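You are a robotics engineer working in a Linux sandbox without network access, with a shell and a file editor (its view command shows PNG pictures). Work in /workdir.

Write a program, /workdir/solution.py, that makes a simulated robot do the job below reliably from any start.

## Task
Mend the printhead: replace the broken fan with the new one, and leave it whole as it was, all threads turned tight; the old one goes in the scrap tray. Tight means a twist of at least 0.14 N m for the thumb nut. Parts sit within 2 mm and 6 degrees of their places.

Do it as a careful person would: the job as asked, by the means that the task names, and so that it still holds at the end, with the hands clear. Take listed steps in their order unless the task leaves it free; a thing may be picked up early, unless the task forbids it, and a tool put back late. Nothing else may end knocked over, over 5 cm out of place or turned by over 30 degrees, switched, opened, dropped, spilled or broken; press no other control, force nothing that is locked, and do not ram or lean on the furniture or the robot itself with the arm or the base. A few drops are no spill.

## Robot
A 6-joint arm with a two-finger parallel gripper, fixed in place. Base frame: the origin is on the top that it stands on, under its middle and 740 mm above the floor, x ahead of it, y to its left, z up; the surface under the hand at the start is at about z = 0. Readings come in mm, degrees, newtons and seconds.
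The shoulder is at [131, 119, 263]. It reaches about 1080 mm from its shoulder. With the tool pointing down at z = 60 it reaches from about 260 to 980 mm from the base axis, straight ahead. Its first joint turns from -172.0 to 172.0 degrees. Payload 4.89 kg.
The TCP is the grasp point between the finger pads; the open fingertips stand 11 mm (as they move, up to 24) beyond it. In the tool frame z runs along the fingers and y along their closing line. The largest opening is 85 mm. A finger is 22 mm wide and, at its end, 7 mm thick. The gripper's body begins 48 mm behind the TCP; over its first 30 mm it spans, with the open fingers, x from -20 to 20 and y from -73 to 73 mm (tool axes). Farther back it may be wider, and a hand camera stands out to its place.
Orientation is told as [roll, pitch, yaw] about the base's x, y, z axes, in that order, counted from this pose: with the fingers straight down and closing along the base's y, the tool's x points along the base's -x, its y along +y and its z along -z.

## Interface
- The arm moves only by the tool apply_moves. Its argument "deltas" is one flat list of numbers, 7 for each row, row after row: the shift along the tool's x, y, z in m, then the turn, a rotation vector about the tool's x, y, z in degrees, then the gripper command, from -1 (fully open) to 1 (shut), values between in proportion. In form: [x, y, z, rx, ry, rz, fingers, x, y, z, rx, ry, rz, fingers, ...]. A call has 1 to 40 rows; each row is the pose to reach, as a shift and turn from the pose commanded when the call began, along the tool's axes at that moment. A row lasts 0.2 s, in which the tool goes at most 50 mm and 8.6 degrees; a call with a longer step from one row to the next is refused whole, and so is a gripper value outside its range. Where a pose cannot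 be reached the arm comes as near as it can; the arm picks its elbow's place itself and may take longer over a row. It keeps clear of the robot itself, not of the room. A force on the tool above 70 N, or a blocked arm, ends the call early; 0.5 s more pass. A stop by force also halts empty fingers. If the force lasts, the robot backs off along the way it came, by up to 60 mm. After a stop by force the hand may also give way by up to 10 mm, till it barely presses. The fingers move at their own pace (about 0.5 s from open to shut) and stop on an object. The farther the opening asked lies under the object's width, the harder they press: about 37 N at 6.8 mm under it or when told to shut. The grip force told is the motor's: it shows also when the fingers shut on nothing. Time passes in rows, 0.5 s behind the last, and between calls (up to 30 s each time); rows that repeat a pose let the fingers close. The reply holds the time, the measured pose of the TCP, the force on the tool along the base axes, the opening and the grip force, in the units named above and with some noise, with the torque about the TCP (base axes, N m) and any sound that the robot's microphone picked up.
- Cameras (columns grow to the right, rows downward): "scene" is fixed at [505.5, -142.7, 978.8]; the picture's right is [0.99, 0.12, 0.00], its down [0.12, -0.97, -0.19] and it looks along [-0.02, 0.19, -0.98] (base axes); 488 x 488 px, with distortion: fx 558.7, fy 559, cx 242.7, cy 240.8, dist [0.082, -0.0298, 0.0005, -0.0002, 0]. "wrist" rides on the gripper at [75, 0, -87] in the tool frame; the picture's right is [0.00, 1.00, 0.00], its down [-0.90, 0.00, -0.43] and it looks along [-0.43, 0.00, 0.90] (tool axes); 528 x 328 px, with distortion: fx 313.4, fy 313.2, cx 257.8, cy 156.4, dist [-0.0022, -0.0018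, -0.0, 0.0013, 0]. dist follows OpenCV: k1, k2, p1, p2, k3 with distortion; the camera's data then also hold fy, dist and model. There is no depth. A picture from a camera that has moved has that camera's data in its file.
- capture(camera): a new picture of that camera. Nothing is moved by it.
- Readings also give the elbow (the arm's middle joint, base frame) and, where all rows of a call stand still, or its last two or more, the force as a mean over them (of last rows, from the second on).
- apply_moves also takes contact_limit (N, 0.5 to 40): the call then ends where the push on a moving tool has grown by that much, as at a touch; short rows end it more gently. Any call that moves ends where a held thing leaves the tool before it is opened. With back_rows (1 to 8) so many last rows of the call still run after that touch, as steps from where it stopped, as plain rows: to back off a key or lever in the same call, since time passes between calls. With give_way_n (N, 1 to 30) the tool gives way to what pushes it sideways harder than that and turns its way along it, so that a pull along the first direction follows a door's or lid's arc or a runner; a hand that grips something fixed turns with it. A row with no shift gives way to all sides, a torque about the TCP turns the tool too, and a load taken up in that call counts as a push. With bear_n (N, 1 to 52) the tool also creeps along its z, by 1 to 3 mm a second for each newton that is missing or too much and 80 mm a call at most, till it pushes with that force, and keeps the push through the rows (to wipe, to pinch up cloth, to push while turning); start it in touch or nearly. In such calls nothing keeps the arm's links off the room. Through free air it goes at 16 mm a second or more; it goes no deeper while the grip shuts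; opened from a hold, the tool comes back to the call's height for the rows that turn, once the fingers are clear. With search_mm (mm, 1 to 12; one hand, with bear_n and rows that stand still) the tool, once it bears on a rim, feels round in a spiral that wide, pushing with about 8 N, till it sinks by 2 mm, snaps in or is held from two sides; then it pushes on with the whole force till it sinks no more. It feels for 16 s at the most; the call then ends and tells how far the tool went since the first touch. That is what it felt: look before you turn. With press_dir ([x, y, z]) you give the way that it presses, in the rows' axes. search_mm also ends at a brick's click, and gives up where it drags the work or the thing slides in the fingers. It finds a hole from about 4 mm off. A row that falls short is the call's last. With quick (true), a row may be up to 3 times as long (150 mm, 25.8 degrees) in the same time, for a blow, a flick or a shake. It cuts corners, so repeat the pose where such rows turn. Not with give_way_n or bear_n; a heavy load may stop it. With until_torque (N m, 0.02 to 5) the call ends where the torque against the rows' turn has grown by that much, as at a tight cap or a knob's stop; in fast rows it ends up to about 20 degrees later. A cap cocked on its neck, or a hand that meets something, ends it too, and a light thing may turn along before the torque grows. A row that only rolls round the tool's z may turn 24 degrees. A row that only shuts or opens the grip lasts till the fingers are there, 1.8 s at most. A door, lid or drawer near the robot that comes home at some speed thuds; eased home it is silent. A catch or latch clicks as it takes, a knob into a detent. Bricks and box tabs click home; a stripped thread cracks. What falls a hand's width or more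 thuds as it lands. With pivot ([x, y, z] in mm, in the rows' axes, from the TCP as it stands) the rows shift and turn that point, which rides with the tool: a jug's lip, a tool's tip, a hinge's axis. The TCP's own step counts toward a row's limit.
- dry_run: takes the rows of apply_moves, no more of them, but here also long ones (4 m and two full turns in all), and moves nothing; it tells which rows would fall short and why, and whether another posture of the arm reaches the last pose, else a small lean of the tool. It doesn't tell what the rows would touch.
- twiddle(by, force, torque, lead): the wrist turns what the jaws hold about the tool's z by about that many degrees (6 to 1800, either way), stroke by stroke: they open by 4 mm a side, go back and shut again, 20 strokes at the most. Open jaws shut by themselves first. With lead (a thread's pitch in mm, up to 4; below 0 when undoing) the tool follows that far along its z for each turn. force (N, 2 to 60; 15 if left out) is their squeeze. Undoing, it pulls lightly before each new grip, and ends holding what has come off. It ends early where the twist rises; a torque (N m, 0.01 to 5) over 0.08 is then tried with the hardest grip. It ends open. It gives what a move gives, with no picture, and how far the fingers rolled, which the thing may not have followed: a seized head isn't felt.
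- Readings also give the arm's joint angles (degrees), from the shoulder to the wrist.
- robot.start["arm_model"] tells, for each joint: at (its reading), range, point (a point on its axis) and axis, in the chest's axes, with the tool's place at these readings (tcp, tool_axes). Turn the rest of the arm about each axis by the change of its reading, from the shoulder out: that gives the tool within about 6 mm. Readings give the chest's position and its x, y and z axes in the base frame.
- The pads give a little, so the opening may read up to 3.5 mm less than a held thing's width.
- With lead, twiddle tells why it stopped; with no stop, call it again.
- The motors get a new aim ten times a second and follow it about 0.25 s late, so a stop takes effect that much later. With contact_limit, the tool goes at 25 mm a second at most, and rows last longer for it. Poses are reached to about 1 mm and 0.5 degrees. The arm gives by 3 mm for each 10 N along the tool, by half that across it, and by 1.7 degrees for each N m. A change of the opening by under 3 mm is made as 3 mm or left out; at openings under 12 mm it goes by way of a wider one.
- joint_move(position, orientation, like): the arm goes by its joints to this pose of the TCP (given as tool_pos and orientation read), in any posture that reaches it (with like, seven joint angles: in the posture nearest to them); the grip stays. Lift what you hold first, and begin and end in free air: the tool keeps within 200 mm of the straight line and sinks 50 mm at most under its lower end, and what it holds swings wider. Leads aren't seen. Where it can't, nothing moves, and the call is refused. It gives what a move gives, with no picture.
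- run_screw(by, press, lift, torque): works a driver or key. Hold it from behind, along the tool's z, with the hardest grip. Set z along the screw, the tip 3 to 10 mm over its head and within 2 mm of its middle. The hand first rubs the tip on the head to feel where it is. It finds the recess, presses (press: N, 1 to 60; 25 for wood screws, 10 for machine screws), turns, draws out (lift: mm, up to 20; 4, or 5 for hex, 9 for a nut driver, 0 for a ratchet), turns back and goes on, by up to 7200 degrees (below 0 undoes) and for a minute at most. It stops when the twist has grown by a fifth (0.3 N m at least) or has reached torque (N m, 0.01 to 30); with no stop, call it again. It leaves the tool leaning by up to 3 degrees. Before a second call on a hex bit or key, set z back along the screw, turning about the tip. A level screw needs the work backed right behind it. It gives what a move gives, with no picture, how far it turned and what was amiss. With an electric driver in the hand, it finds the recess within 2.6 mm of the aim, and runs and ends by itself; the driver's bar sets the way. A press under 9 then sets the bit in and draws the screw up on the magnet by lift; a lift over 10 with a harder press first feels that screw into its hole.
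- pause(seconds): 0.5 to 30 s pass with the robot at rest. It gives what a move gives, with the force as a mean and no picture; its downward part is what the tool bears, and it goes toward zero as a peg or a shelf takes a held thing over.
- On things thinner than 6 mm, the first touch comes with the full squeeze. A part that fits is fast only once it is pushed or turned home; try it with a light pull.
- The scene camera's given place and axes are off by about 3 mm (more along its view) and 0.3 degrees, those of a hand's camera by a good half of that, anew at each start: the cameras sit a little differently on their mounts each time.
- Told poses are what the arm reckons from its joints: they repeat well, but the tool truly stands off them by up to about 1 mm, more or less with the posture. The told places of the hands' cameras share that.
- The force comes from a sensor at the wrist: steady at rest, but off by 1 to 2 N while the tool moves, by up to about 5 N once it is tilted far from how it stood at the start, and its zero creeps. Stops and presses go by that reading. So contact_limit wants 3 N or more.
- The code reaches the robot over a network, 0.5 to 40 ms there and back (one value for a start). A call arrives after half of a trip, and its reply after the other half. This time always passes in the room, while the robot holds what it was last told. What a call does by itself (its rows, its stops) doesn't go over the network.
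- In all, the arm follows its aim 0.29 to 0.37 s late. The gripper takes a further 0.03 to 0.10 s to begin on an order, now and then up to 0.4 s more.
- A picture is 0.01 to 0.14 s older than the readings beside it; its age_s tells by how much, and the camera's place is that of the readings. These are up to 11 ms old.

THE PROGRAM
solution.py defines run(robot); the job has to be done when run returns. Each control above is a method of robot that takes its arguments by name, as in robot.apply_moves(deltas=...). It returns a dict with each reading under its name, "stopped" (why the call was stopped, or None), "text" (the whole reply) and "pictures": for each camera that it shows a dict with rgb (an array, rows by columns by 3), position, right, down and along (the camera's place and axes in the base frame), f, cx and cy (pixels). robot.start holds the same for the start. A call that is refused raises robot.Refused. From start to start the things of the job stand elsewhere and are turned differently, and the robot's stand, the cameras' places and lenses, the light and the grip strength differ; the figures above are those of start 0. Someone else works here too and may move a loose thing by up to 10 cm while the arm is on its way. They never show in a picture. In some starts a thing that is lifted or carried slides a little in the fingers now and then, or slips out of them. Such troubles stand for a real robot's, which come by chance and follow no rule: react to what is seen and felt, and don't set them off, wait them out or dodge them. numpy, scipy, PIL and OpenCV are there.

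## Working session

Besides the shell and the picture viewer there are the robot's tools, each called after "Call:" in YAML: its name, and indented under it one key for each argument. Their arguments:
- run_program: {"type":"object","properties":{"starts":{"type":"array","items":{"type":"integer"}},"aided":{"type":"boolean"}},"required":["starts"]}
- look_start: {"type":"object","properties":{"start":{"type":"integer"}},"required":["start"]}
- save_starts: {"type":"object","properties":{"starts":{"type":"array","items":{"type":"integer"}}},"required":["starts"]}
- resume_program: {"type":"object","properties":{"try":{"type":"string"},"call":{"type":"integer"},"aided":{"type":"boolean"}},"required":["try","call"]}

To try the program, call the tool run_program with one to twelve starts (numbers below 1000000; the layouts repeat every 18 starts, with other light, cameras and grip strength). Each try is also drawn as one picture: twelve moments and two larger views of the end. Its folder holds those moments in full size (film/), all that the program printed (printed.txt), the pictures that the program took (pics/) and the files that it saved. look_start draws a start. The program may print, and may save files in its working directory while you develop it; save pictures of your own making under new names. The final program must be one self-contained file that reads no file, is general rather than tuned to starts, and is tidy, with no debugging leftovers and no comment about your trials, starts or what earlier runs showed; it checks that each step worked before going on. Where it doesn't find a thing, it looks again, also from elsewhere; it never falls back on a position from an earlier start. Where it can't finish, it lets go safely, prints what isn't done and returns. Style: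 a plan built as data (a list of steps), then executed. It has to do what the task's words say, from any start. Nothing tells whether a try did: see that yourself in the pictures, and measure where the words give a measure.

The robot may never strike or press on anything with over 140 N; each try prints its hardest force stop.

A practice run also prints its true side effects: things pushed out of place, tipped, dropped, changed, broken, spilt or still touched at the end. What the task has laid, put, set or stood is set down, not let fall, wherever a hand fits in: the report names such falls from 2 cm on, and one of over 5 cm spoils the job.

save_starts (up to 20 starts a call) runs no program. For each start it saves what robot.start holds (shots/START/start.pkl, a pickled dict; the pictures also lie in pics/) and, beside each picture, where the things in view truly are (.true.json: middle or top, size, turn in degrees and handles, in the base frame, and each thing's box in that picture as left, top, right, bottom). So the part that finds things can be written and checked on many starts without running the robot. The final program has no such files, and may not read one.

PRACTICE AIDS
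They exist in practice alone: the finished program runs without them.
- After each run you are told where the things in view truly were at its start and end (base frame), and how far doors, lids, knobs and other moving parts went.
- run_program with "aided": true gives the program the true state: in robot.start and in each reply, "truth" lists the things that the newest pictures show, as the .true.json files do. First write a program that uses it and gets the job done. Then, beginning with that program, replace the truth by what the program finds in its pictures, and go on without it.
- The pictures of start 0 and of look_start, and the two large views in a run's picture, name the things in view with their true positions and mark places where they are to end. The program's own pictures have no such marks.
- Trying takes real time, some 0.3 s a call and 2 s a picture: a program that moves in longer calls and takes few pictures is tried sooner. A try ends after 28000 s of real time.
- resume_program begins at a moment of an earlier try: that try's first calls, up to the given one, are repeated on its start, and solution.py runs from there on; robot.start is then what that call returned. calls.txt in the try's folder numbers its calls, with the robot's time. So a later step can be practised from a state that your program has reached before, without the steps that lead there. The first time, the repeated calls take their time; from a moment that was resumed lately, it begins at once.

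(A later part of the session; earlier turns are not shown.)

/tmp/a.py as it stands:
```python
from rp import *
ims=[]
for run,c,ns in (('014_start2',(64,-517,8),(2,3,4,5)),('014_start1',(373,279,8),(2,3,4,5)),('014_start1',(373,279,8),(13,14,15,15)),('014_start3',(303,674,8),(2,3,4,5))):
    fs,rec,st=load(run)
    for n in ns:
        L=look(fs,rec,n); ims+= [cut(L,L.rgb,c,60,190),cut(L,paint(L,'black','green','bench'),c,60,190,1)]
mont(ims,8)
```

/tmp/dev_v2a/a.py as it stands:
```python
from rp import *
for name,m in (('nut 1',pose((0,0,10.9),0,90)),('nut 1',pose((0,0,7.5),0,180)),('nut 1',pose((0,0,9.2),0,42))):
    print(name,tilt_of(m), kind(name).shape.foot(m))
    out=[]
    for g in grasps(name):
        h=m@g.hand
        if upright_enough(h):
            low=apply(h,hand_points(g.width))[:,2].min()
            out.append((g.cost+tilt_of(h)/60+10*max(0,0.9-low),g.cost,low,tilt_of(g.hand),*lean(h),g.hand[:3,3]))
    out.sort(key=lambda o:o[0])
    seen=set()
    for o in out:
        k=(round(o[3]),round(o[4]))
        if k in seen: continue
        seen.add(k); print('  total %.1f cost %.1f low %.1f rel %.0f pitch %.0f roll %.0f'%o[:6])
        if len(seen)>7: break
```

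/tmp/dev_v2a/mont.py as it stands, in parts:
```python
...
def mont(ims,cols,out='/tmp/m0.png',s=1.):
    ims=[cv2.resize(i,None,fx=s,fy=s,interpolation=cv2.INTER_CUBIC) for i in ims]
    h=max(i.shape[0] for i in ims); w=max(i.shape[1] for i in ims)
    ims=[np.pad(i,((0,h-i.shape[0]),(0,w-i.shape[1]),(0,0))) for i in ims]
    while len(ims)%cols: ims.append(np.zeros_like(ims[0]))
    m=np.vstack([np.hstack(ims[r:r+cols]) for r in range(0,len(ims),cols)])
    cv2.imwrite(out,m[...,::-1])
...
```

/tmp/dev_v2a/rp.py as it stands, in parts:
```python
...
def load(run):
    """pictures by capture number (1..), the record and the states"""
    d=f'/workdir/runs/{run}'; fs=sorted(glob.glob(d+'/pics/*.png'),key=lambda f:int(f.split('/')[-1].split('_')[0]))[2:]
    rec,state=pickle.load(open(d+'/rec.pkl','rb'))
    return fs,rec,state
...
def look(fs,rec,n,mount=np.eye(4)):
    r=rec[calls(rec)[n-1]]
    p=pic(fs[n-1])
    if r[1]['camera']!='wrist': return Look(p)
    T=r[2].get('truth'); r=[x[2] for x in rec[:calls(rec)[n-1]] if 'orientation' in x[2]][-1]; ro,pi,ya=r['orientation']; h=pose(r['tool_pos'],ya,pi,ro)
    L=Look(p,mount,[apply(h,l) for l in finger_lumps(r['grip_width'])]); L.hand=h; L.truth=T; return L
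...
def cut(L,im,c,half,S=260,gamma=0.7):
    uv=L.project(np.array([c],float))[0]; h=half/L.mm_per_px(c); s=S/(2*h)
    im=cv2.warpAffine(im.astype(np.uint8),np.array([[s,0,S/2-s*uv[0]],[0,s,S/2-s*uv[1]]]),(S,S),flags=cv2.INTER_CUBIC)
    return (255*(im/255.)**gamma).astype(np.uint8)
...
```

```bash
cd /workdir/dev; sed -n 1,330p job.py
```

```text
from grasp import *
#--
# ---------------------------------------------------------------- the work

PITCH = 0.8
ON_TIP = 4.8
TIGHTENING_TORQUE = 0.2
LOOK_Z, SURVEY_Z = 135.0, 340.0
NEAREST, FARTHEST = 305.0, 885.0


class Missing(Setback):
    """A thorough search found nothing."""


class Job:
    def __init__(self, robot):
        self.arm = Arm(robot)
        self.bench = Bench(robot, self.arm)
        self.held = self.in_hand = self.gripped = None
        self.reach = {}
        self.survey, self.mishaps = [], []

    # -- getting about

    @property
    def pace(self):
        return 30 if self.held is None else 10

    def least_heights(self, hands):
        """For each pose, how high the hand must be to clear all on the bench, with what it holds."""
        bench, points = self.bench, hand_points(self.arm.opening)
        if bench.tall is None:
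            return np.full(len(hands), SURVEY_Z)
        if self.held is not None:
            corners = kind(self.held).shape.corners
            box = grid(*(np.linspace(low, high, count) for low, high, count in zip(corners.min(0), corners.max(0), (8, 8, 2))))
            points = np.vstack([points, apply(self.in_hand, box)])
        margin, clearance = (8, 6) if self.held is not None else (16, 12)
        points = apply(hands, points)
        ground = np.maximum(bench.terrain(self.held).at(points, margin), bench.level + kind("tray").height)
        return (ground + clearance - points[..., 2]).max(1) + hands[:, 2, 3]

    def clear_way(self, goal, floor, detour=()):
        """Poses up, along a detour and across to over the goal, as low as the floor and the bench's things allow."""
        arm = self.arm
        lead = [arm.hand, *detour]
        way = np.array([*lead, *arm.way(lifted(goal, arm.at[2] - goal[2, 3]), self.pace, lead[-1])])
        least = ndimage.maximum_filter1d(np.maximum(self.least_heights(way), floor), 3)
        least[:len(lead)] = np.maximum(least[:len(lead)], arm.at[2])
        least[-1] = max(least[-1], goal[2, 3])
        steps = np.arange(len(way))
        way[:, 2, 3] = (least - 25 * np.abs(steps - steps[:, None])).max(1)
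        return np.array([*arm.way(way[0], 25), *way])

    def way_to(self, goal, *further):
        """The plainest way by which the arm gets to a pose and on to further ones, or None.

        A part is carried low, so that a slip does little harm.
        """
        arm, bench = self.arm, self.bench
        floor = max(min(arm.at[2], goal[2, 3]), bench.level + LOOK_Z * (self.held is None))
        choices = [(floor, ()), (floor, arm.swing(goal))]
        if bench.tall is not None:
            home = pose((*bench.head[:2, 3], arm.at[2]), arm.heading(bench.head[:2, 3]) - arm.joints[6])
            choices += [(bench.level, ()), (bench.level, arm.way(home, self.pace))]
        ways = (self.clear_way(goal, *choice) for choice in choices)
        return next((way for way in ways if arm.can_follow(way, goal, *further)), None)

    def travel(self, goal, rest=2):
        """Up, across and down to a pose. Until it is reached, the pose counts as a mishap, to be shunned."""
        arm, bench = self.arm, self.bench
        self.mishaps.append(goal)
        way = self.way_to(goal)
        if way is None:
            raise Setback("no way leads there")
        doubtful = max(self.least_heights(goal[None])[0] - goal[2, 3], 35 * (goal[2, 3] < bench.level + LOOK_Z - 5))
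        gently = np.clip(doubtful, 0, way[-1, 2, 3] - goal[2, 3])
        try:
            arm.follow([*way, *arm.way(lifted(goal, gently), 25, way[-1])], rest)
            if np.linalg.norm(arm.force) > 15:
                raise Bump("the hand leans on something")
        except Bump:
            bench.bumps.append(arm.at)
            arm.rise(30)
            raise
        if gently > 1 and not arm.move(goal, pace=5, rest=rest, guard=6):
            arm.rise(15)
            raise Setback("the hand met something on its way down")
        self.mishaps.pop()

    def over(self, xy, z, wrist):
        """A clear hand pose with this wrist angle over a place, or as near to it as the arm gets."""
        arm, bench = self.arm, self.bench
        outward = np.asarray(xy)[:2] - arm.pillar
        xy = arm.pillar + unit(outward) * np.clip(np.linalg.norm(outward), NEAREST, FARTHEST - 0.2 * z)
        for place in np.linspace(xy, arm.at[:2] if bench.head is None else bench.head[:2, 3], 7):
            hand = pose((*place, bench.level + z), arm.heading(place) - wrist)
            hand = lifted(hand, max(0.0, self.least_heights(hand[None])[0] - hand[2, 3]))
            if self.way_to(hand) is not None:
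                break
        return hand

    def within_reach(self, xy):
        """Whether the upright hand gets down to the bench all round this place."""
        cell = tuple(40 * np.round(xy / 40))
        if cell not in self.reach:
            around = ring(50, self.bench.level + 20, 6, cell)
            self.reach[cell] = self.way_to(*(pose(place, self.arm.heading(place)) for place in around)) is not None
        return self.reach[cell]

    def look_from(self, goal):
        self.travel(goal)
        return self.bench.look()

    def look_round(self, xy, z, wrists=(-135, -45, 45, 135)):
        self.arm.open_to(FULL_OPENING)
        return (self.look_from(self.over(xy, z, wrist)) for wrist in sorted(wrists, reverse=self.arm.joints[6] > 0))

    def scan(self, xy, z, wrists=(-120, 0, 120)):
        """Looks at a place from several sides, and adds what they show to the map."""
        looks = []
        for look in self.look_round(xy, z, wrists):
            self.bench.extend_map([look])
            looks.append(look)
        return looks

    def best_hand(self, costs, *columns):
        """The index of the cheapest hand pose that the arm reaches, with the poses that follow it in further columns."""
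        arm = self.arm
        for hands in columns:
            wrists = np.abs([arm.wrist(hand) for hand in hands])
            leaning = np.abs((hands[:, :2, 2] * unit(hands[:, :2, 3] - arm.pillar)).sum(1))
            costs = costs + leaning + wrists / 250 + 1000 * (wrists > WRIST_RANGE)
        for tries in range(20):
            best, stops = int(np.argmin(costs)), []
            for hands in columns[:len(columns) if tries < 12 else 1]:
                back = hands[best] @ pose((0, 0, 40))
                stops += [back, hands[best], back, lifted(back, max(10, self.bench.level + LOOK_Z - back[2, 3]))]
            if self.way_to(*stops) is not None:
                return best
            alike = np.all([hands[:, :3, 2] @ hands[best, :3, 2] > 0.97 for hands in columns], axis=0)
            distances = np.linalg.norm(hands[:, :3, 3] - hands[best, :3, 3], axis=1)
            costs = costs + alike * 5 / (1 + (distances / 60) ** 2) + 1000 * (np.arange(len(costs)) == best)
        raise Setback("the arm does not reach there")

    # -- the survey

    def find_head(self):
        arm, bench = self.arm, self.bench
        arm.open_to(FULL_OPENING)
        sweep = [arm.pillar + pose(yaw=bearing)[:2, 0] * distance
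                 for bearing in (0, 35, 70, 105, 70, 35, 0, -35, -70, -105) for distance in (330, 620)]
        for lookout in [None, arm.at] + sweep:
            guesses = [] if lookout is None else guess_heads(self.look_from(self.over(lookout, SURVEY_Z, 0)))
            if any(self.confirm_head(guess) for guess in (guesses + guess_heads(bench.look("scene")))[:3]):
                return bench.extend_map(self.survey)
        raise Missing("the printhead is nowhere to be seen")

    def confirm_head(self, guess):
        """Looks from four sides, high up; the head must show at one place from several of them."""
        self.survey, heads = [], []
        for look in self.look_round(guess[:2, 3], SURVEY_Z):
            self.survey.append(look)
            heads += [head for head in guess_heads(look) if apart(head, guess) < 40][:1]
            if len(self.survey) == 2 and not heads:
                return False
        middle = np.median([head[:3, 3] for head in heads], axis=0)
        heads = [head for head in heads if apart(head, pose(middle)) < 7]
        if len(heads) < 2:
            return False
        yaw = yaw_of(heads[0]) + np.mean([wrap(yaw_of(head) - yaw_of(heads[0]), 180) for head in heads])
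        self.bench.head = max((pose(middle, yaw + turn) for turn in (0, 180)),
                              key=lambda head: sum(spout_share(look, head) for look in self.survey))
        self.bench.where = {name: self.bench.seat(name) for name in ("guard", "duct", "old fan")}
        self.bench.where.update({name: self.bench.seat(name, stud) for name, stud in NUTS.items()})
        return True

    def feel_bench(self):
        """Touches the bench with the fingertips to learn its height."""
        arm, bench = self.arm, self.bench
        arm.open_to(30)
        hand = self.free_spot(25, 30, pose((0, 0, finger_reach(30))))
        self.travel(lifted(hand, 14), rest=0)
        if arm.rise(-26, pace=1.2, guard=4) or arm.at[2] > hand[2, 3] + 6:
            self.mishaps.append(hand)
            raise Setback("no bare bench under the hand")
        bench.head[2, 3] = arm.at[2] - finger_reach(arm.opening)
        arm.rise(10)

    def measure_head(self):
        bench = self.bench
        mount, head, share = calibrate(list(self.look_round(bench.head[:2, 3], LOOK_Z)), bench.head)
        note("calibrate", as_vector(mount), as_vector(head), share)
        if share < 0.55:
            raise Setback("the printhead's edges do not fit the pictures")
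        bench.mount, bench.head = mount, pose(head[:3, 3], yaw_of(head))
        bench.where = {name: bench.seat(name, NUTS.get(name, (0, 0))) for name in bench.where}

    def find(self, name):
        """Finds a thing that stands somewhere near the head."""
        bench = self.bench
        bench.lose(name)
        self.locate(name, self.survey)

    def note_fixtures(self):
        """What is still wide and unexplained on the map is no part of the job, and stays an obstacle."""
        self.bench.fixtures = self.bench.wide

    # -- finding and taking

    def locate(self, name, looks=()):
        """The pose of a thing; if it is lost, by a search that widens from its last known place."""
        bench = self.bench
        if name not in bench.lost:
            return bench.where[name]
        last, tried = bench.where[name][:2, 3], []

        def search():
            yield looks
            yield self.scan(last, 230)
            yield self.scan(last, SURVEY_Z, (-135, -45, 45, 135))
            for around in ring(200, count=6, middle=bench.head[:2, 3]):
                yield self.scan(around, SURVEY_Z) + [bench.look("scene")]

        for views in search():
            points = bench.sightings(views, name)
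            for _ in range(3):
                points = [point for point in points if all(np.linalg.norm(point - other) > 25 for other in tried)]
                if points:
                    tried.append(points[0])
                    high = name == "tray" or apart(pose(points[0]), bench.head) > 280
                    if bench.identify(self.scan(points[0], LOOK_Z + 65 * high), name, points[0]):
                        bench.extend_map([])
                        return bench.where[name]
        raise Missing(f"the {name} is nowhere to be seen")

    def choose_grasp(self, name, m):
        """The grasp that is clearest of other things and leaves the least to do."""
        bench = self.bench
        options, hands, costs = grasps_at(name, m, bench.level)
        terrain, widths = bench.terrain(name), np.array([grasp.width for grasp in options])
        for width in set(widths):
            costs[widths == width] += crowding(terrain, hands[widths == width], width + PLAY)
        for mishap in self.mishaps:
            local = inv(mishap) @ hands
            costs += 4 * ((np.linalg.norm(local[:, :3, 3] * (1, 1, 0.2), axis=1) < 14)
                          & (np.abs(local[:, 1, 1]) > 0.9) & (local[:, 2, 2] > 0.97))
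        if kind(name).shape is not NUT:
            costs += [self.mounting(name, inv(grasp.hand), bench.seat(name))[0] if grasp.square else 0 for grasp in options]
        best = self.best_hand(costs, hands)
        note("grasp", name, as_vector(options[best].hand), options[best].width, options[best].cost, float(costs[best]))
        return options[best]

    def pick_up(self, name):
        """Takes a part and lifts it clear; True if it is held squarely from above."""
        arm, bench = self.arm, self.bench
        m = self.locate(name)
        on_studs = apart(m, bench.head) < 45 and m[2, 3] > bench.level + 45
        for _ in range(3):
            grasp = self.choose_grasp(name, m)
            arm.open_to(grasp.width + PLAY)
            planned = m @ grasp.hand
            self.travel(planned @ pose((0, 0, max(36, on_studs * (bench.level + 122 - planned[2, 3])))))
            m = bench.confirm(name)
            m = pose(m[:3, 3], yaw_of(m)) if tilt_of(m) < 2 else m
            hand = m @ grasp.hand
            if apart(hand, planned) < 3:
                break
        self.close_on(name, hand, grasp)
        foot = kind(name).shape.foot(m) - bench.level
        if not arm.rise(max(8, on_studs * (STUD_TOP + 4 - foot)), pace=4, guard=14):
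            arm.rise(hand[2, 3] - arm.at[2], pace=4, guard=6)
            self.mishaps.append(hand)
            self.let_go()
            raise Setback(f"the {name} does not come free")
        return grasp.square

    def close_on(self, name, hand, grasp):
        """Comes down on a part, grips it and sees how it sits in the fingers."""
        arm, before = self.arm, self.arm.hand
        arrived = arm.move(hand, pace=4, guard=7)
        if arrived:
            arm.settle(hand, within=0.6)
        if not (arrived and arm.grip(grasp.width)):
            self.mishaps.append(hand)
            self.bench.lose(name)
            arm.open_to(grasp.width + PLAY)
            arm.move(before, pace=10)
            raise Setback(f"the fingers did not get hold of the {name}")
        self.hold(name, inv(grasp.hand))

    def hold(self, name, in_hand):
        """Notes what has just been gripped; its height is known, its place across is seen."""
        self.held, self.in_hand, self.gripped = name, in_hand, in_hand
        seen = self.see_held((1.5, 1.5, 0.3))
        self.gripped = self.in_hand
        return seen

    def see_held(self, give=(0.4, 0.4, 2.5)):
        """Learns from a new picture how far the part has slid in the fingers; True if the picture showed it."""
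        expected = self.gripped if kind(self.held).shape is NUT else self.in_hand
        m = self.bench.fit_held(self.held, self.arm.hand @ expected, give)
        if m is not None:
            self.in_hand = inv(self.arm.hand) @ m
        return m is not None

    def fetch(self, name):
        """Takes a part squarely from above, turning it upright on the bench first if need be."""
        for _ in range(5):
            if self.pick_up(name):
                return
            self.lay_aside()
        raise Setback(f"the {name} does not get upright")

    # -- setting down

    def free_spot(self, radius, opening, *stances):
        """A hand pose like the first stance, turned and shifted to bare bench nearby where all the stances have room."""
        arm, bench = self.arm, self.bench
        terrain = bench.terrain(self.held)
        places = grid(span(320, 10), span(320, 10)) + bench.head[:2, 3]
        bare = bench.bare.at(places) - radius
        room = np.minimum(bare + 25, terrain.distances(terrain.values < bench.level + 1).at(places) - radius)
        reach = np.linalg.norm(places - arm.pillar, axis=1)
        leaning = max(map(tilt_of, stances)) > 20
        costs = np.linalg.norm(places - arm.at[:2], axis=1) / 60 + 5 * np.maximum(0, 1 - room / (65 if leaning else 28))
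        costs += 50 * ((bare < 6) | (room < 8) | (reach < NEAREST) | (reach > FARTHEST - 15))
        costs += np.maximum(0, np.linalg.norm(places - bench.head[:2, 3], axis=1) + radius - 200) / 20
        for mishap in self.mishaps:
```

```bash
cd /workdir/dev; sed -n 331,640p job.py; cat wrap.py rp.py
```

```text
            costs += 10 * (np.linalg.norm(places - mishap[:2, 3], axis=1) < 50)
        ranked = np.argsort(costs)[:1200:5 if leaning else 1]
        nearest = list(itertools.islice((k for k in ranked if self.within_reach(places[k])), 70))
        if not nearest:
            self.reach.clear()
            raise Setback("no free place is within reach")
        turns = span(165, 15)[1::2]
        frames = np.array([pose((*places[k], bench.level), yaw_of(arm.hand) + turn) for k in nearest for turn in turns])
        columns = [frames @ stance for stance in stances]
        costs = np.add.outer(costs[nearest], np.abs(turns) / 150).ravel() + sum(crowding(terrain, hands, opening) for hands in columns)
        best = self.best_hand(costs, *columns)
        note("spot", columns[0][best][:3, 3], float(costs[best]))
        return columns[0][best]

    def stance(self):
        """The hand's pose over the origin with the held part standing there, as nearly upright as may be."""
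        ways = ways_to_lay(self.held, self.in_hand, self.arm.load)
        lowest = min(kind(self.held).shape.foot(self.in_hand), -finger_reach(self.arm.load))
        return ways[0][1] if ways else pose((0, 0, -lowest))

    def lower_onto(self, hand):
        """Lowers the held part till it touches; True if that is at about the height of this pose."""
        return not self.arm.move(lifted(hand, -12), pace=1.6, guard=4) and self.arm.at[2] - hand[2, 3] < 7

    def let_go(self, play=PLAY):
        """Opens the fingers, draws them back and sees that the part stays where it was put."""
        arm, name = self.arm, self.held
        self.bench.remember(name, arm.hand @ self.in_hand)
        self.held = None
        arm.open_to(arm.load + play)
        arm.move(arm.hand @ pose((0, 0, 40)), pace=10, rest=2)
        return self.bench.confirm(name)

    def lay_aside(self):
        """Sets the held part down on bare bench, where it can well be taken up again."""
        for _ in range(4):
            stance = self.stance()
            part = stance @ self.in_hand
            radius = np.linalg.norm(apply(part, kind(self.held).shape.corners)[:, :2], axis=1).max()
            _, hands, costs = grasps_at(self.held, righted(self.held, part), 0)
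            next_grasp = hands[np.argmin(costs - 0.3 * hands[:, :3, 1] @ stance[:3, 1])]
            hand = self.free_spot(radius, self.arm.load + PLAY, stance, next_grasp)
            self.travel(lifted(hand, 10))
            self.see_held()
            hand = hand @ inv(stance) @ self.stance()
            if np.linalg.norm(as_vector(inv(hand) @ self.arm.hand)[3:]) > 2:
                self.arm.move(lifted(hand, 10), pace=4, guard=6)
            if self.lower_onto(hand):
                break
            self.mishaps.append(hand)
        self.let_go()

    # -- taking apart

    def nut_height_from_above(self, stud, wrist):
        self.arm.open_to(38)
        return self.bench.nut_height(self.look_from(lifted(self.at_nut(stud, 0, wrist), 26)), stud)

    def at_nut(self, stud, height, wrist):
        """The hand pose for turning a nut that stands this far over its seat."""
        middle = self.bench.seat("nut", stud)[:3, 3]
        return pose(middle + (0, 0, height + finger_reach(22) - 3.5), self.arm.heading(middle) - wrist)

    def go_to_nut(self, name, height, wrist):
        hand = self.at_nut(NUTS[name], height, wrist)
        self.bench.remember(name, lifted(self.bench.seat(name, NUTS[name]), height))
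        if not self.arm.move(hand, pace=4, guard=8):
            raise Setback(f"the fingers met something on the way to {name}")
        self.arm.settle(hand, within=0.6)
        self.arm.open_to(29)

    def unscrew(self, name):
        arm, bench, stud = self.arm, self.bench, NUTS[name]
        height = self.nut_height_from_above(stud, 75)
        for _ in range(8):
            if height is None:
                return bench.lose(name)
            self.go_to_nut(name, height, 75)
            if arm.twiddle(-1800, PITCH, 0.5):
                self.hold(name, pose((0, 0, 3.5 - finger_reach(22))))
                if arm.rise(10, pace=3, guard=8):
                    return self.lay_aside()
                self.held = None
                arm.open_to(34)
            height = bench.nut_height(bench.look(), stud)
        raise Setback(f"{name} does not come off")

    def take_off(self, name):
        """Sees to it that a part lies upright on the bench, away from the head."""
        bench = self.bench
        for _ in range(6):
            m = self.locate(name)
            if apart(m, bench.head) > 80 and tilt_of(m) < 3 and m[2, 3] < bench.level + kind(name).height / 2 + 2.5:
                return
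            self.pick_up(name)
            self.lay_aside()
        raise Setback(f"the {name} does not get to lie on the bench")

    def in_tray(self, m):
        local = inv(self.locate("tray")) @ m
        return bool((np.abs(local[:2, 3]) < 35).all() and local[2, 3] < -1)

    def scrap(self, name):
        arm, bench = self.arm, self.bench
        if self.in_tray(self.locate(name)):
            return
        self.fetch(name)
        tray, stance = bench.where["tray"], self.stance()
        hands = np.array([pose((*tray[:2, 3], bench.level + TRAY_FLOOR), yaw_of(tray) + turn) @ stance for turn in range(0, 360, 90)])
        turning = np.array([abs(arm.wrist(hand) - arm.joints[6]) for hand in hands])
        hand = hands[self.best_hand(crowding(bench.terrain(name), hands, 58) + turning / 100, hands)]
        self.travel(lifted(hand, 34))
        self.see_held()
        moved = bench.confirm("tray", [apply(arm.hand @ self.in_hand, FAN.corners)]) @ inv(tray)
        hand = pose((*apply(moved, hand[:3, 3])[:2], hand[2, 3]), yaw_of(hand))
        arm.move(lifted(hand, 34), pace=5)
        if not (arm.move(lifted(hand, 8), pace=4, guard=5) and self.lower_onto(lifted(hand, self.stance()[2, 3] - stance[2, 3]))):
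            bench.lose("tray")
            raise Setback("something is in the way in the tray")
        if not self.in_tray(self.let_go(play=8)):
            raise Setback(f"the {name} is not in the tray")

    # -- putting together

    def mounting(self, name, in_hand, goal):
        """The handiest hand pose that puts a held part at the goal, and its cost."""
        hands = [goal @ pose(yaw=turn) @ inv(in_hand) for turn in range(0, 360, kind(name).period)]
        if kind(name).shape is NUT:
            return min(((abs(self.arm.wrist(hand) + 60), hand) for hand in hands), key=lambda option: option[0])
        return min(((abs(self.arm.wrist(hand)) / 150 + 20 * (abs(self.arm.wrist(hand)) > WRIST_RANGE - 5)
                     + (abs(wrap(yaw_of(hand) - yaw_of(goal), 180)) > 45), hand) for hand in hands), key=lambda option: option[0])

    def line_up(self, name, seat, gap):
        """Brings the held part over its seat, its foot this far over the studs' tips."""
        arm, own = self.arm, kind(name)
        over = lifted(seat, STUD_TOP + gap + own.height / 2 - own.seat)
        if apart(arm.hand, over) > 15:
            self.travel(lifted(self.mounting(name, self.in_hand, over)[1], 4))
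            self.see_held()
        for _ in range(4):
            if tilt_of(self.in_hand) > (6 if own.shape is NUT else 11) or abs(self.in_hand[0, 3]) > (2.2 if own.shape is NUT else 12):
                raise Setback(f"the {name} has slid in the fingers")
            hand = self.mounting(name, self.in_hand, over)[1]
            arm.move(hand, pace=10, rest=1)
            arm.settle(hand, within=0.35)
            if not self.see_held():
                raise Setback(f"the {name} sits badly in the fingers")
            error = inv(over) @ arm.hand @ self.in_hand
            if np.linalg.norm(error[:2, 3]) < (0.7 if own.shape is NUT else 0.5) and tilt_of(error) < 1.2:
                return

    def is_seated(self, name, m):
        error = inv(self.bench.seat(name)) @ m
        return (np.linalg.norm(error[:2, 3]) < 1.8 and abs(error[2, 3]) < 1.5 and tilt_of(error) < 3
                and abs(wrap(yaw_of(error), kind(name).period)) < 3)

    def mount(self, name):
        if self.is_seated(name, self.locate(name)):
            return
        self.fetch(name)
        seat = self.bench.seat(name)
        for _ in range(4):
            self.line_up(name, seat, 3)
            if self.thread_on(name, seat):
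                if not self.is_seated(name, self.let_go()):
                    raise Setback(f"the {name} is not on its seat")
                return
        raise Setback(f"the {name} does not go onto the studs")

    def thread_on(self, name, seat):
        """Lowers the lined-up plate down the studs; True if it gets to its seat."""
        arm, start = self.arm, self.arm.hand

        def left():
            return (arm.hand @ self.in_hand)[2, 3] - seat[2, 3]

        for _ in range(5):
            arm.rise(-left() - 3, pace=2, guard=7)
            self.see_held()
            note("threading", left(), as_vector(inv(seat) @ arm.hand @ self.in_hand), arm.force)
            if left() < 2.5:
                return True
            if start[2, 3] - arm.at[2] < 5.5:
                break
            arm.move(self.mounting(name, self.in_hand, lifted(seat, left() + 0.5))[1], pace=2, guard=10)
        arm.rise(start[2, 3] - arm.at[2], pace=3, guard=20)
        return False

    def start_nut(self, name):
        """Fetches a nut and sets it on the tip of its stud."""
        arm, seat = self.arm, self.bench.seat(name, NUTS[name])
        self.fetch(name)
        on_tip = lifted(seat, ON_TIP)
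        for _ in range(5):
            self.line_up(name, seat, 3)
            if arm.rise(-11, pace=0.8, guard=4):
                break
            nut = arm.hand @ self.in_hand
            seen = self.hold(name, inv(arm.hand) @ lifted(nut, on_tip[2, 3] - nut[2, 3]))
            note("nut on tip", nut[2, 3] - seat[2, 3], apart(arm.hand @ self.in_hand, seat), arm.force)
            if seen and apart(arm.hand @ self.in_hand, seat) < 1.3:
                self.held = None
                return self.bench.remember(name, on_tip)
            arm.rise(6)
        arm.rise(12)
        raise Setback(f"{name} does not find its stud")

    def screw_on(self, name):
        arm, bench, stud = self.arm, self.bench, NUTS[name]
        height, was_tight = None, False
        if apart(self.locate(name), bench.seat(name, stud)) < 3:
            height = self.nut_height_from_above(stud, -75)
        if height is None:
            self.start_nut(name)
        for _ in range(8):
            if height is not None:
                self.go_to_nut(name, height, -75)
            arm.twiddle(1800, PITCH, TIGHTENING_TORQUE)
            tight = "rose to the torque" in arm.stopped
            arm.open_to(33)
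            height = bench.nut_height(bench.look(), stud)
            if height is None:
                bench.lose(name)
                raise Setback(f"{name} has left its stud")
            bench.remember(name, lifted(bench.seat(name, stud), height))
            if tight and height < 1.2:
                return
            if tight and was_tight:
                self.unscrew(name)
                raise Setback(f"{name} has jammed above its seat")
            was_tight = tight
        raise Setback(f"{name} does not get tight")

    def inspect(self):
        bench = self.bench
        look, = self.look_round(bench.head[:2, 3], LOOK_Z, (0,))
        heights = [bench.nut_height(look, stud) for stud in STUDS]
        if any(height is None or height > 1.2 for height in heights):
            raise Setback("a nut is not down on the guard")

    # -- after a setback, and at the end

    def empty_hand(self):
        """Sets down what is held, or notes where it was lost."""
        if self.held is not None and self.arm.load is None:
            self.bench.lose(self.held, self.arm.hand @ self.in_hand)
            self.held = None
        if self.held is not None:
            self.lay_aside()

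    def withdraw(self):
        """Takes the hand clear; a part for which no place was found is set down right here."""
        arm = self.arm
        if arm.load is not None:
            arm.rise(self.bench.level + 15 - arm.at[2], pace=3, guard=5)
            arm.open_to(arm.load + PLAY)
        arm.rise(max(0.0, self.bench.level + 250 - arm.at[2]))


PLAN = [
    ("find the printhead", Job.find_head, ()),
    ("feel the bench's height", Job.feel_bench, ()),
    ("measure the printhead", Job.measure_head, ()),
    ("find the scrap tray", Job.find, ("tray",)),
    ("find the new fan", Job.find, ("new fan",)),
    ("note what else stands on the bench", Job.note_fixtures, ()),
    ("undo the first nut", Job.unscrew, ("nut 1",)),
    ("lay the first nut aside", Job.take_off, ("nut 1",)),
    ("undo the second nut", Job.unscrew, ("nut 2",)),
    ("lay the second nut aside", Job.take_off, ("nut 2",)),
    ("take the guard off", Job.take_off, ("guard",)),
    ("take the duct off", Job.take_off, ("duct",)),
    ("put the broken fan in the scrap tray", Job.scrap, ("old fan",)),
    ("fit the new fan", Job.mount, ("new fan",)),
    ("fit the duct", Job.mount, ("duct",)),
    ("fit the guard", Job.mount, ("guard",)),
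    ("tighten the first nut", Job.screw_on, ("nut 1",)),
    ("tighten the second nut", Job.screw_on, ("nut 2",)),
    ("inspect the printhead", Job.inspect, ()),
]
PATIENCE = 20


def attempt(job, title, step, arguments):
    """Tries a step, from an empty hand, until it works or patience runs out."""
    patience = PATIENCE
    while patience > 0:
        try:
            job.empty_hand()
            step(job, *arguments)
            return True
        except (Setback, job.arm.robot.Refused, ValueError) as trouble:
            print(f"{title}: {trouble}")
            patience -= 7 if isinstance(trouble, Missing) else 1
    return False


def run(robot):
    job = Job(robot)
    for number, (title, step, arguments) in enumerate(PLAN):
        if not attempt(job, title, step, arguments):
            print("Not done: " + "; ".join(entry[0] for entry in PLAN[number:]))
            break
        print(f"done: {title}")
    attempt(job, "empty the hand", Job.empty_hand, ())
    try:
        job.withdraw()
    except (Setback, robot.Refused) as trouble:
        print(f"Not done: withdraw the hand ({trouble})")


# ======== practice only
import pickle as _pk, time as _time, traceback as _tb
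np.set_printoptions(precision=2, suppress=True, linewidth=200)
_LOG = open("trace.txt", "w"); _REC = []; _STATE = {}; _STOP = False; _DROP = 0; _JOB = []; _RNG = []; _SEEN = []
_N = {"nut": "thumb nut", "guard": "fan guard", "duct": "fan duct", "old fan": "broken fan", "new fan": "new fan", "tray": "scrap tray"}
def _fmt(a):
    if isinstance(a, tuple) and len(a) == 2 and (a[0] is None or getattr(a[0], "shape", 0) == (4, 4)):
        return "None" if a[0] is None else f"{a[0][:3,3]} yaw {yaw_of(a[0]):.1f} tilt {tilt_of(a[0]):.1f} merit {a[1]:.2f}"
    return f"{a:.2f}" if isinstance(a, float) else str(a)
def note(*a):
    extra = ""
    if len(a) > 1 and _REC and "truth" in _REC[-1][2]:
        nm = _N.get("nut" if a[1].startswith("nut") else a[1]) if isinstance(a[1], str) else ("thumb nut" if a[0] == "nut on stud" else None)
        extra = " TRUE " + str([(x["centre"], x["yaw"], x["tilt"]) for x in _REC[-1][2]["truth"] if x["name"] == nm and "centre" in x]) if nm else ""
    _LOG.write("   # " + " ".join(_fmt(x) for x in a) + extra + "\n"); _LOG.flush()
_print = print
def print(*a):
    (_print(a[0][:110]) if (not a[0].startswith("done") or "inspect" in a[0]) and _SEEN.count(a[0]) < 2 else None); _SEEN.append(a[0]); _LOG.write("== " + " ".join(map(str, a)) + "\n"); _LOG.flush()
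class _Spy:
    def __init__(s, r): s.r = r; s.start = r.start; s.Refused = r.Refused; s.pics = 0
    def __getattr__(s, name):
        def call(**kw):
            job = _JOB[0] if _JOB else None
            if (_DROP and name == "apply_moves" and job and job.held and job.arm.load and len(kw["deltas"]) >= 35 and kw["deltas"][6] == 1
                    and np.abs(np.reshape(kw["deltas"], (-1, 7))[-1, :3]).max() > 0.03 and _RNG[0].random() < _DROP):
                rows = np.reshape(kw["deltas"], (-1, 7)); k = _RNG[0].integers(1, len(rows) - 1); rows = rows[:k + 3].copy()
                rows[k:, 6] = 1 - 2 * min(85, job.arm.load + 8) / 85; rows[k + 1:, :6] = rows[k + 1, :6]
                r = s.r.apply_moves(deltas=[float(x) for x in rows.ravel()]); _REC.append(("inject", {}, {}))
                _LOG.write(f"{len(_REC)} INJECT drop of {job.held} at {r['tool_pos']}\n"); _print("INJECT", job.held, r["tool_pos"][2])
                r = dict(r, stopped="a held thing left the tool")
                _REC.pop()
            else:
                r = getattr(s.r, name)(**kw)
            k = {a: (len(b) // 7 if a == "deltas" else b) for a, b in kw.items()}
            _REC.append((name, kw, {a: b for a, b in r.items() if a != "pictures"}))
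            if name == "capture":
                s.pics += 1; _LOG.write(f"{len(_REC)} capture {kw['camera']} pic {s.pics}\n")
            elif name == "dry_run":
                if "would" in r["text"]: _LOG.write(f"{len(_REC)} dry {r['text'][:140]}\n")
            elif "tool_pos" in r:
                ex = {a: b for a, b in r.items() if a in ("fingers rolled", "strokes") or "sound" in a or "heard" in a}
                _LOG.write(f"{len(_REC)} {name[:5]} {list(k.values())} t{r['t']} {r['tool_pos']} {r['orientation']} F{r['ft_force']} Tz{r['wrist_torque'][2]} w{r['grip_width']} f{r['finger_force']} j7 {r['joint angles'][6]} {ex or ''} {(r['stopped'] or '')[:75]}\n")
            return r
        return call
_run = run; _attempt = attempt
def attempt(job, title, step, arguments):
    b = job.bench; _JOB[:] = [job]
    _STATE[title] = dict(call=len(_REC), mount=b.mount, head=b.head, where=dict(b.where), lost=set(b.lost), clearness=dict(b.clearness))
    if title == "undo the first nut":
        t = b.terrain(); im = np.dstack([np.clip(b.bare.values * 4, 0, 160), np.clip(b.bare.values * 4, 0, 160), np.where(t.values > b.level + 1, np.clip(t.values + 60, 0, 255), 0)]).astype(np.uint8)
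        cv2.imwrite("map.png", im[::-1, ::-1])
        if _STOP: raise SystemExit
    def logged(job, *a):
        try: return step(job, *a)
        except ValueError: _LOG.write(_tb.format_exc()); raise
    return _attempt(job, title, logged, arguments)
def run(robot):
    t = _time.time(); _RNG.append(np.random.default_rng(int(robot.start["pictures"]["wrist"]["rgb"].sum())))
    try: _run(_Spy(robot))
    except SystemExit: pass
    except Exception: _LOG.write(_tb.format_exc()); raise
    finally:
        _LOG.write(f"wall {_time.time() - t:.0f}\n"); _LOG.flush(); _pk.dump((_REC, _STATE), open("rec.pkl", "wb"))
import sys,json,glob,pickle; sys.path.insert(0,'/workdir/dev')
from mont import *
from job import *
import builtins
builtins.note=lambda *a:None
np.set_printoptions(precision=2,suppress=True,linewidth=200)
def load(run):
    """pictures by capture number (1..), the record and the states"""
    d=f'/workdir/runs/{run}'; fs=sorted(glob.glob(d+'/pics/*.png'),key=lambda f:int(f.split('/')[-1].split('_')[0]))[2:]
    rec,state=pickle.load(open(d+'/rec.pkl','rb'))
    return fs,rec,state
def pic(f):
    j=json.load(open(f[:-4]+'.json')); j['rgb']=cv2.imread(f)[...,::-1].copy(); return j
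def calls(rec): return [i for i,r in enumerate(rec) if r[0]=='capture']
def look(fs,rec,n,mount=np.eye(4)):
    r=rec[calls(rec)[n-1]]
    p=pic(fs[n-1])
    if r[1]['camera']!='wrist': return Look(p)
    T=r[2].get('truth'); r=[x[2] for x in rec[:calls(rec)[n-1]] if 'orientation' in x[2]][-1]; ro,pi,ya=r['orientation']; h=pose(r['tool_pos'],ya,pi,ro)
    L=Look(p,mount,[apply(h,l) for l in finger_lumps(r['grip_width'])]); L.hand=h; L.truth=T; return L
def overlay(L,own,m,col=(255,0,255),im=None):
    im=L.rgb.astype(np.uint8).copy() if im is None else im
    e,_=own.shape.seen_from(apply(inv(m),L.eye))
    for u,v in L.project(apply(m,e.points)): 
        if 0<=u<im.shape[1]-1 and 0<=v<im.shape[0]-1: im[int(round(v)),int(round(u))]=col
    return im
def cut(L,im,c,half,S=260,gamma=0.7):
    uv=L.project(np.array([c],float))[0]; h=half/L.mm_per_px(c); s=S/(2*h)
    im=cv2.warpAffine(im.astype(np.uint8),np.array([[s,0,S/2-s*uv[0]],[0,s,S/2-s*uv[1]]]),(S,S),flags=cv2.INTER_CUBIC)
    return (255*(im/255.)**gamma).astype(np.uint8)
def paint(L,*cols):
    pal=[(255,0,0),(0,255,0),(0,0,255),(255,255,0)]; im=L.rgb.copy()*0.6
    for c,p in zip(cols,pal): im[L.masks[c]>0]=p
    return im.astype(np.uint8)
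```

```bash
cd /workdir; cat dev/a.py dev/tr.sh; grep -n "not where it was" runs/020_start19/trace.txt | head; grep -n "confirm nut" runs/020_start19/trace.txt | head -30 | cut -c1-250
```

```text
from rp import *
import re,time
fs,rec,st=load('020_start19'); s=st['put the broken fan in the scrap tray']
b=Bench(None,None); b.head=s['head']; b.where=dict(s['where']); b.mount=s['mount']
t=time.time(); b.extend_map([look(fs,rec,n,b.mount) for n in range(2,16)]); print(time.time()-t); b.fixtures=b.wide
b.lose('old fan',pose((575,152,40)))
builtins.note=lambda *a:print(a[2][0][:3,3],tilt_of(a[2][0]),a[2][1])
Ls=[look(fs,rec,n,b.mount) for n in (160,161,162)]
P=b.sightings(Ls,'old fan'); print(np.array(P[:5]))
b.identify([look(fs,rec,n,b.mount) for n in (163,164,165)],'old fan',P[0])
t=b.terrain(); im=np.dstack([np.where(t.values > b.level + 1, np.clip(t.values*0.8 + 30, 0, 255), 0),np.clip(b.bare.values * 4, 0, 160), np.clip(b.bare.values * 4, 0, 160)]).astype(np.uint8)
L=pose((482,446,0),5); cv2.polylines(im,[t.index(apply(L,[(-210,-96,0),(210,-96,0),(210,96,0),(-210,96,0)]))[:,::-1].copy()],True,(255,255,0))
mont([im[::-1,::-1]]+[cut(L,255*np.dstack([L.body(kind('old fan'))]*3),(557,160,25),120,260,1) for L in Ls[:2]],3,s=0.8)
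#!/bin/bash
# tr.sh run pattern before after [width]
grep -v capture /workdir/runs/$1/trace.txt | sed -E 's/TRUE \[\(/T /; s/  +/ /g; s/stopped in row ([0-9]+): the force on the tool changed.*/TOUCH \1/; s/ Tz[-0-9.]+//' | cut -c1-${5:-175} | grep -E -m${6:-1} -B$3 -A$4 "$2"
107:== lay the first nut aside: the nut 1 is not where it was
128:== lay the first nut aside: the nut 1 is not where it was
149:== lay the first nut aside: the nut 1 is not where it was
170:== lay the first nut aside: the nut 1 is not where it was
191:== lay the first nut aside: the nut 1 is not where it was
106:   # confirm nut 1 [426.51 185.    11.41] yaw 55.7 tilt 92.6 merit 0.34 TRUE [([427.0, 184.0, 11.0], 175.0, 92), ([390.0, 110.0, 91.0], 0.0, 0)]
127:   # confirm nut 1 [426.35 184.95  11.46] yaw 81.7 tilt 92.1 merit 0.40 TRUE [([427.0, 184.0, 11.0], 175.0, 92), ([390.0, 110.0, 91.0], 0.0, 0)]
148:   # confirm nut 1 [426.51 185.03  11.7 ] yaw 82.8 tilt 92.1 merit 0.32 TRUE [([427.0, 184.0, 11.0], 175.0, 92), ([390.0, 110.0, 91.0], 0.0, 0)]
169:   # confirm nut 1 [427.01 185.05  10.75] yaw 164.8 tilt 96.0 merit 0.38 TRUE [([427.0, 184.0, 11.0], 175.0, 92), ([390.0, 110.0, 91.0], 0.0, 0)]
190:   # confirm nut 1 [426.24 184.53  11.83] yaw 153.2 tilt 92.3 merit 0.39 TRUE [([427.0, 184.0, 11.0], 175.0, 92), ([390.0, 110.0, 91.0], 0.0, 0)]
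211:   # confirm nut 1 [426.31 184.79  13.99] yaw 57.0 tilt 90.2 merit 0.78 TRUE [([427.0, 184.0, 11.0], 175.0, 92), ([390.0, 110.0, 91.0], 0.0, 0)]
256:   # confirm nut 1 [430.88 189.66  12.09] yaw 63.2 tilt 90.2 merit 0.86 TRUE [([432.0, 190.0, 11.0], 152.0, 90), ([390.0, 110.0, 91.0], 0.0, 0)]
298:   # confirm nut 1 [564.17 206.59  13.28] yaw 142.9 tilt 91.6 merit 0.86 TRUE [([568.0, 204.0, 11.0], 32.0, 90), ([390.0, 110.0, 91.0], 0.0, 0)]
303:   # confirm nut 1 [564.28 204.72  14.04] yaw 142.1 tilt 91.5 merit 0.88 TRUE [([568.0, 204.0, 11.0], 32.0, 90), ([390.0, 110.0, 91.0], 0.0, 0)]
313:   # confirm nut 1 [565.51 206.08  14.36] yaw 142.8 tilt 91.8 merit 0.87 TRUE [([568.0, 204.0, 11.0], 32.0, 90), ([390.0, 110.0, 91.0], 0.0, 0)]
341:   # confirm nut 1 [560.58 172.16   9.86] yaw -21.7 tilt 177.3 merit 0.79 TRUE [([562.0, 171.0, 8.0], 158.0, 180), ([390.0, 110.0, 91.0], 0.0, 0)]
356:   # confirm nut 1 [570.57  40.84   8.97] yaw 11.1 tilt 177.5 merit 0.75 TRUE []
361:   # confirm nut 1 [571.53  39.81   8.83] yaw 123.3 tilt 178.1 merit 0.81 TRUE []
391:   # confirm nut 1 [579.21  21.36   8.84] yaw -95.5 tilt 178.5 merit 0.79 TRUE [([579.0, 22.0, 8.0], -176.0, 180), ([390.0, 110.0, 91.0], 0.0, 0)]
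406:   # confirm nut 1 [574.47   2.38  10.77] yaw -123.0 tilt 87.7 merit 0.64 TRUE [([575.0, 1.0, 11.0], -157.0, 90), ([390.0, 110.0, 91.0], 0.0, 0)]
411:   # confirm nut 1 [574.67   1.1   11.28] yaw -124.8 tilt 90.3 merit 0.90 TRUE [([575.0, 1.0, 11.0], -157.0, 90), ([390.0, 110.0, 91.0], 0.0, 0)]
440:   # confirm nut 1 [548.86  22.47   8.35] yaw -173.6 tilt 178.3 merit 0.77 TRUE [([549.0, 23.0, 8.0], -144.0, 180), ([390.0, 110.0, 91.0], 0.0, 0)]
456:   # confirm nut 1 [509.53 -28.05  10.68] yaw -124.1 tilt 89.8 merit 0.74 TRUE [([511.0, -29.0, 11.0], -124.0, 90), ([390.0, 110.0, 91.0], 0.0, 0)]
461:   # confirm nut 1 [510.74 -28.7   10.95] yaw -123.0 tilt 90.4 merit 0.87 TRUE [([511.0, -29.0, 11.0], -124.0, 90), ([390.0, 110.0, 91.0], 0.0, 0)]
480:   # confirm nut 1 [507.48 -28.33   7.36] yaw -118.0 tilt 0.0 merit 0.81 TRUE [([509.0, -29.0, 8.0], -167.0, 0), ([390.0, 110.0, 91.0], 0.0, 0)]
514:   # confirm nut 2 [388.69  40.51   7.48] yaw 56.3 tilt 0.0 merit 0.93 TRUE [([509.0, -29.0, 8.0], -167.0, 0), ([389.0, 40.0, 8.0], 55.0, 0)]
```

```bash
cd /workdir; sed -n 95,107p runs/020_start19/trace.txt | cut -c1-200; grep -n "capture" runs/020_start19/trace.txt | awk -F: '$1>100 && $1<215' | cut -c1-60 | tr '\n' ';'
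```

```text
138 apply [21] t295.9 [425.5, 184.3, 134.6] [0.1, 0.0, 7.8] F[-0.6, 0.3, 0.1] Tz0.01 w85.2 f0.1 j7 -0.2  
139 capture wrist pic 25
142 apply [21] t300.9 [425.0, 184.4, 134.9] [-0.1, 0.0, -112.6] F[-0.6, -0.2, -0.1] Tz0.02 w85.2 f0.1 j7 120.2  
143 capture wrist pic 26
   # identify nut 1 [426.32 184.85  11.2 ] yaw 55.3 tilt 92.3 merit 0.71 TRUE [([427.0, 184.0, 11.0], 175.0, 92), ([390.0, 110.0, 91.0], 0.0, 0)]
   # grasp nut 1 [-19.75 -11.4    2.5   23.51 -87.75  23.51] 22 14.00 15.03 TRUE [([427.0, 184.0, 11.0], 175.0, 92), ([390.0, 110.0, 91.0], 0.0, 0)]
145 apply [2] t304.1 [425.0, 184.5, 134.9] [-0.1, 0.0, -112.6] F[-0.7, -0.2, -0.3] Tz0.02 w36.4 f0.1 j7 120.2  
147 apply [23] t309.4 [429.4, 188.1, 134.6] [2.4, 1.7, 50.9] F[-0.4, -0.1, -0.3] Tz0.02 w36.4 f0.1 j7 -43.1  
148 apply [8] t311.6 [429.7, 189.5, 104.8] [3.3, 2.2, 82.2] F[-0.1, 0.3, 0.5] Tz0.02 w36.4 f0.1 j7 -73.0  
149 apply [10, 6] t314.3 [430.5, 189.0, 70.4] [3.3, 2.2, 82.2] F[0.1, 0.2, 0.5] Tz0.04 w36.4 f0.2 j7 -73.1  
150 capture wrist pic 27
   # confirm nut 1 [426.51 185.    11.41] yaw 55.7 tilt 92.6 merit 0.34 TRUE [([427.0, 184.0, 11.0], 175.0, 92), ([390.0, 110.0, 91.0], 0.0, 0)]
== lay the first nut aside: the nut 1 is not where it was
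105:150 capture wrist pic 27;110:155 capture wrist pic 28;112:159 capture wrist pic 29;114:163 capture wrist pic 30;116:167 capture wrist pic 31;118:171 capture wrist pic 32;120:175 capture wrist pic 33;126:181 capture wrist pic 34;131:186 capture wrist pic 35;133:190 capture wrist pic 36;135:194 capture wrist pic 37;137:198 capture wrist pic 38;139:202 capture wrist pic 39;141:206 capture wrist pic 40;147:212 capture wrist pic 41;152:217 capture wrist pic 42;154:221 capture wrist pic 43;156:225 capture wrist pic 44;158:229 capture wrist pic 45;160:233 capture wrist pic 46;162:237 capture wrist pic 47;168:243 capture wrist pic 48;173:248 capture wrist pic 49;175:252 capture wrist pic 50;177:256 capture wrist pic 51;179:260 capture wrist pic 52;181:264 capture wrist pic 53;183:268 capture wrist pic 54;189:274 capture wrist pic 55;194:279 capture wrist pic 56;196:283 capture wrist pic 57;198:287 capture wrist pic 58;200:291 capture wrist pic 59;202:295 capture wrist pic 60;204:299 capture wrist pic 61;210:305 capture wrist pic 62;214:308 capture wrist pic 63;
```

```bash
cd /workdir/dev; cat > a.py <<'E'
from rp import *
fs,rec,st=load('020_start19'); s=st['lay the first nut aside']
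ims=[]
for n in (27,34,62):
    L=look(fs,rec,n,s['mount']); ims+=[L.rgb.astype(np.uint8)]
    ims+=[cv2.resize(cut(L,L.rgb,(427,184,11),30,328),(528,328))]
mont(ims,2,s=0.8)
E
python3 a.py
```

```text
(no output)
```

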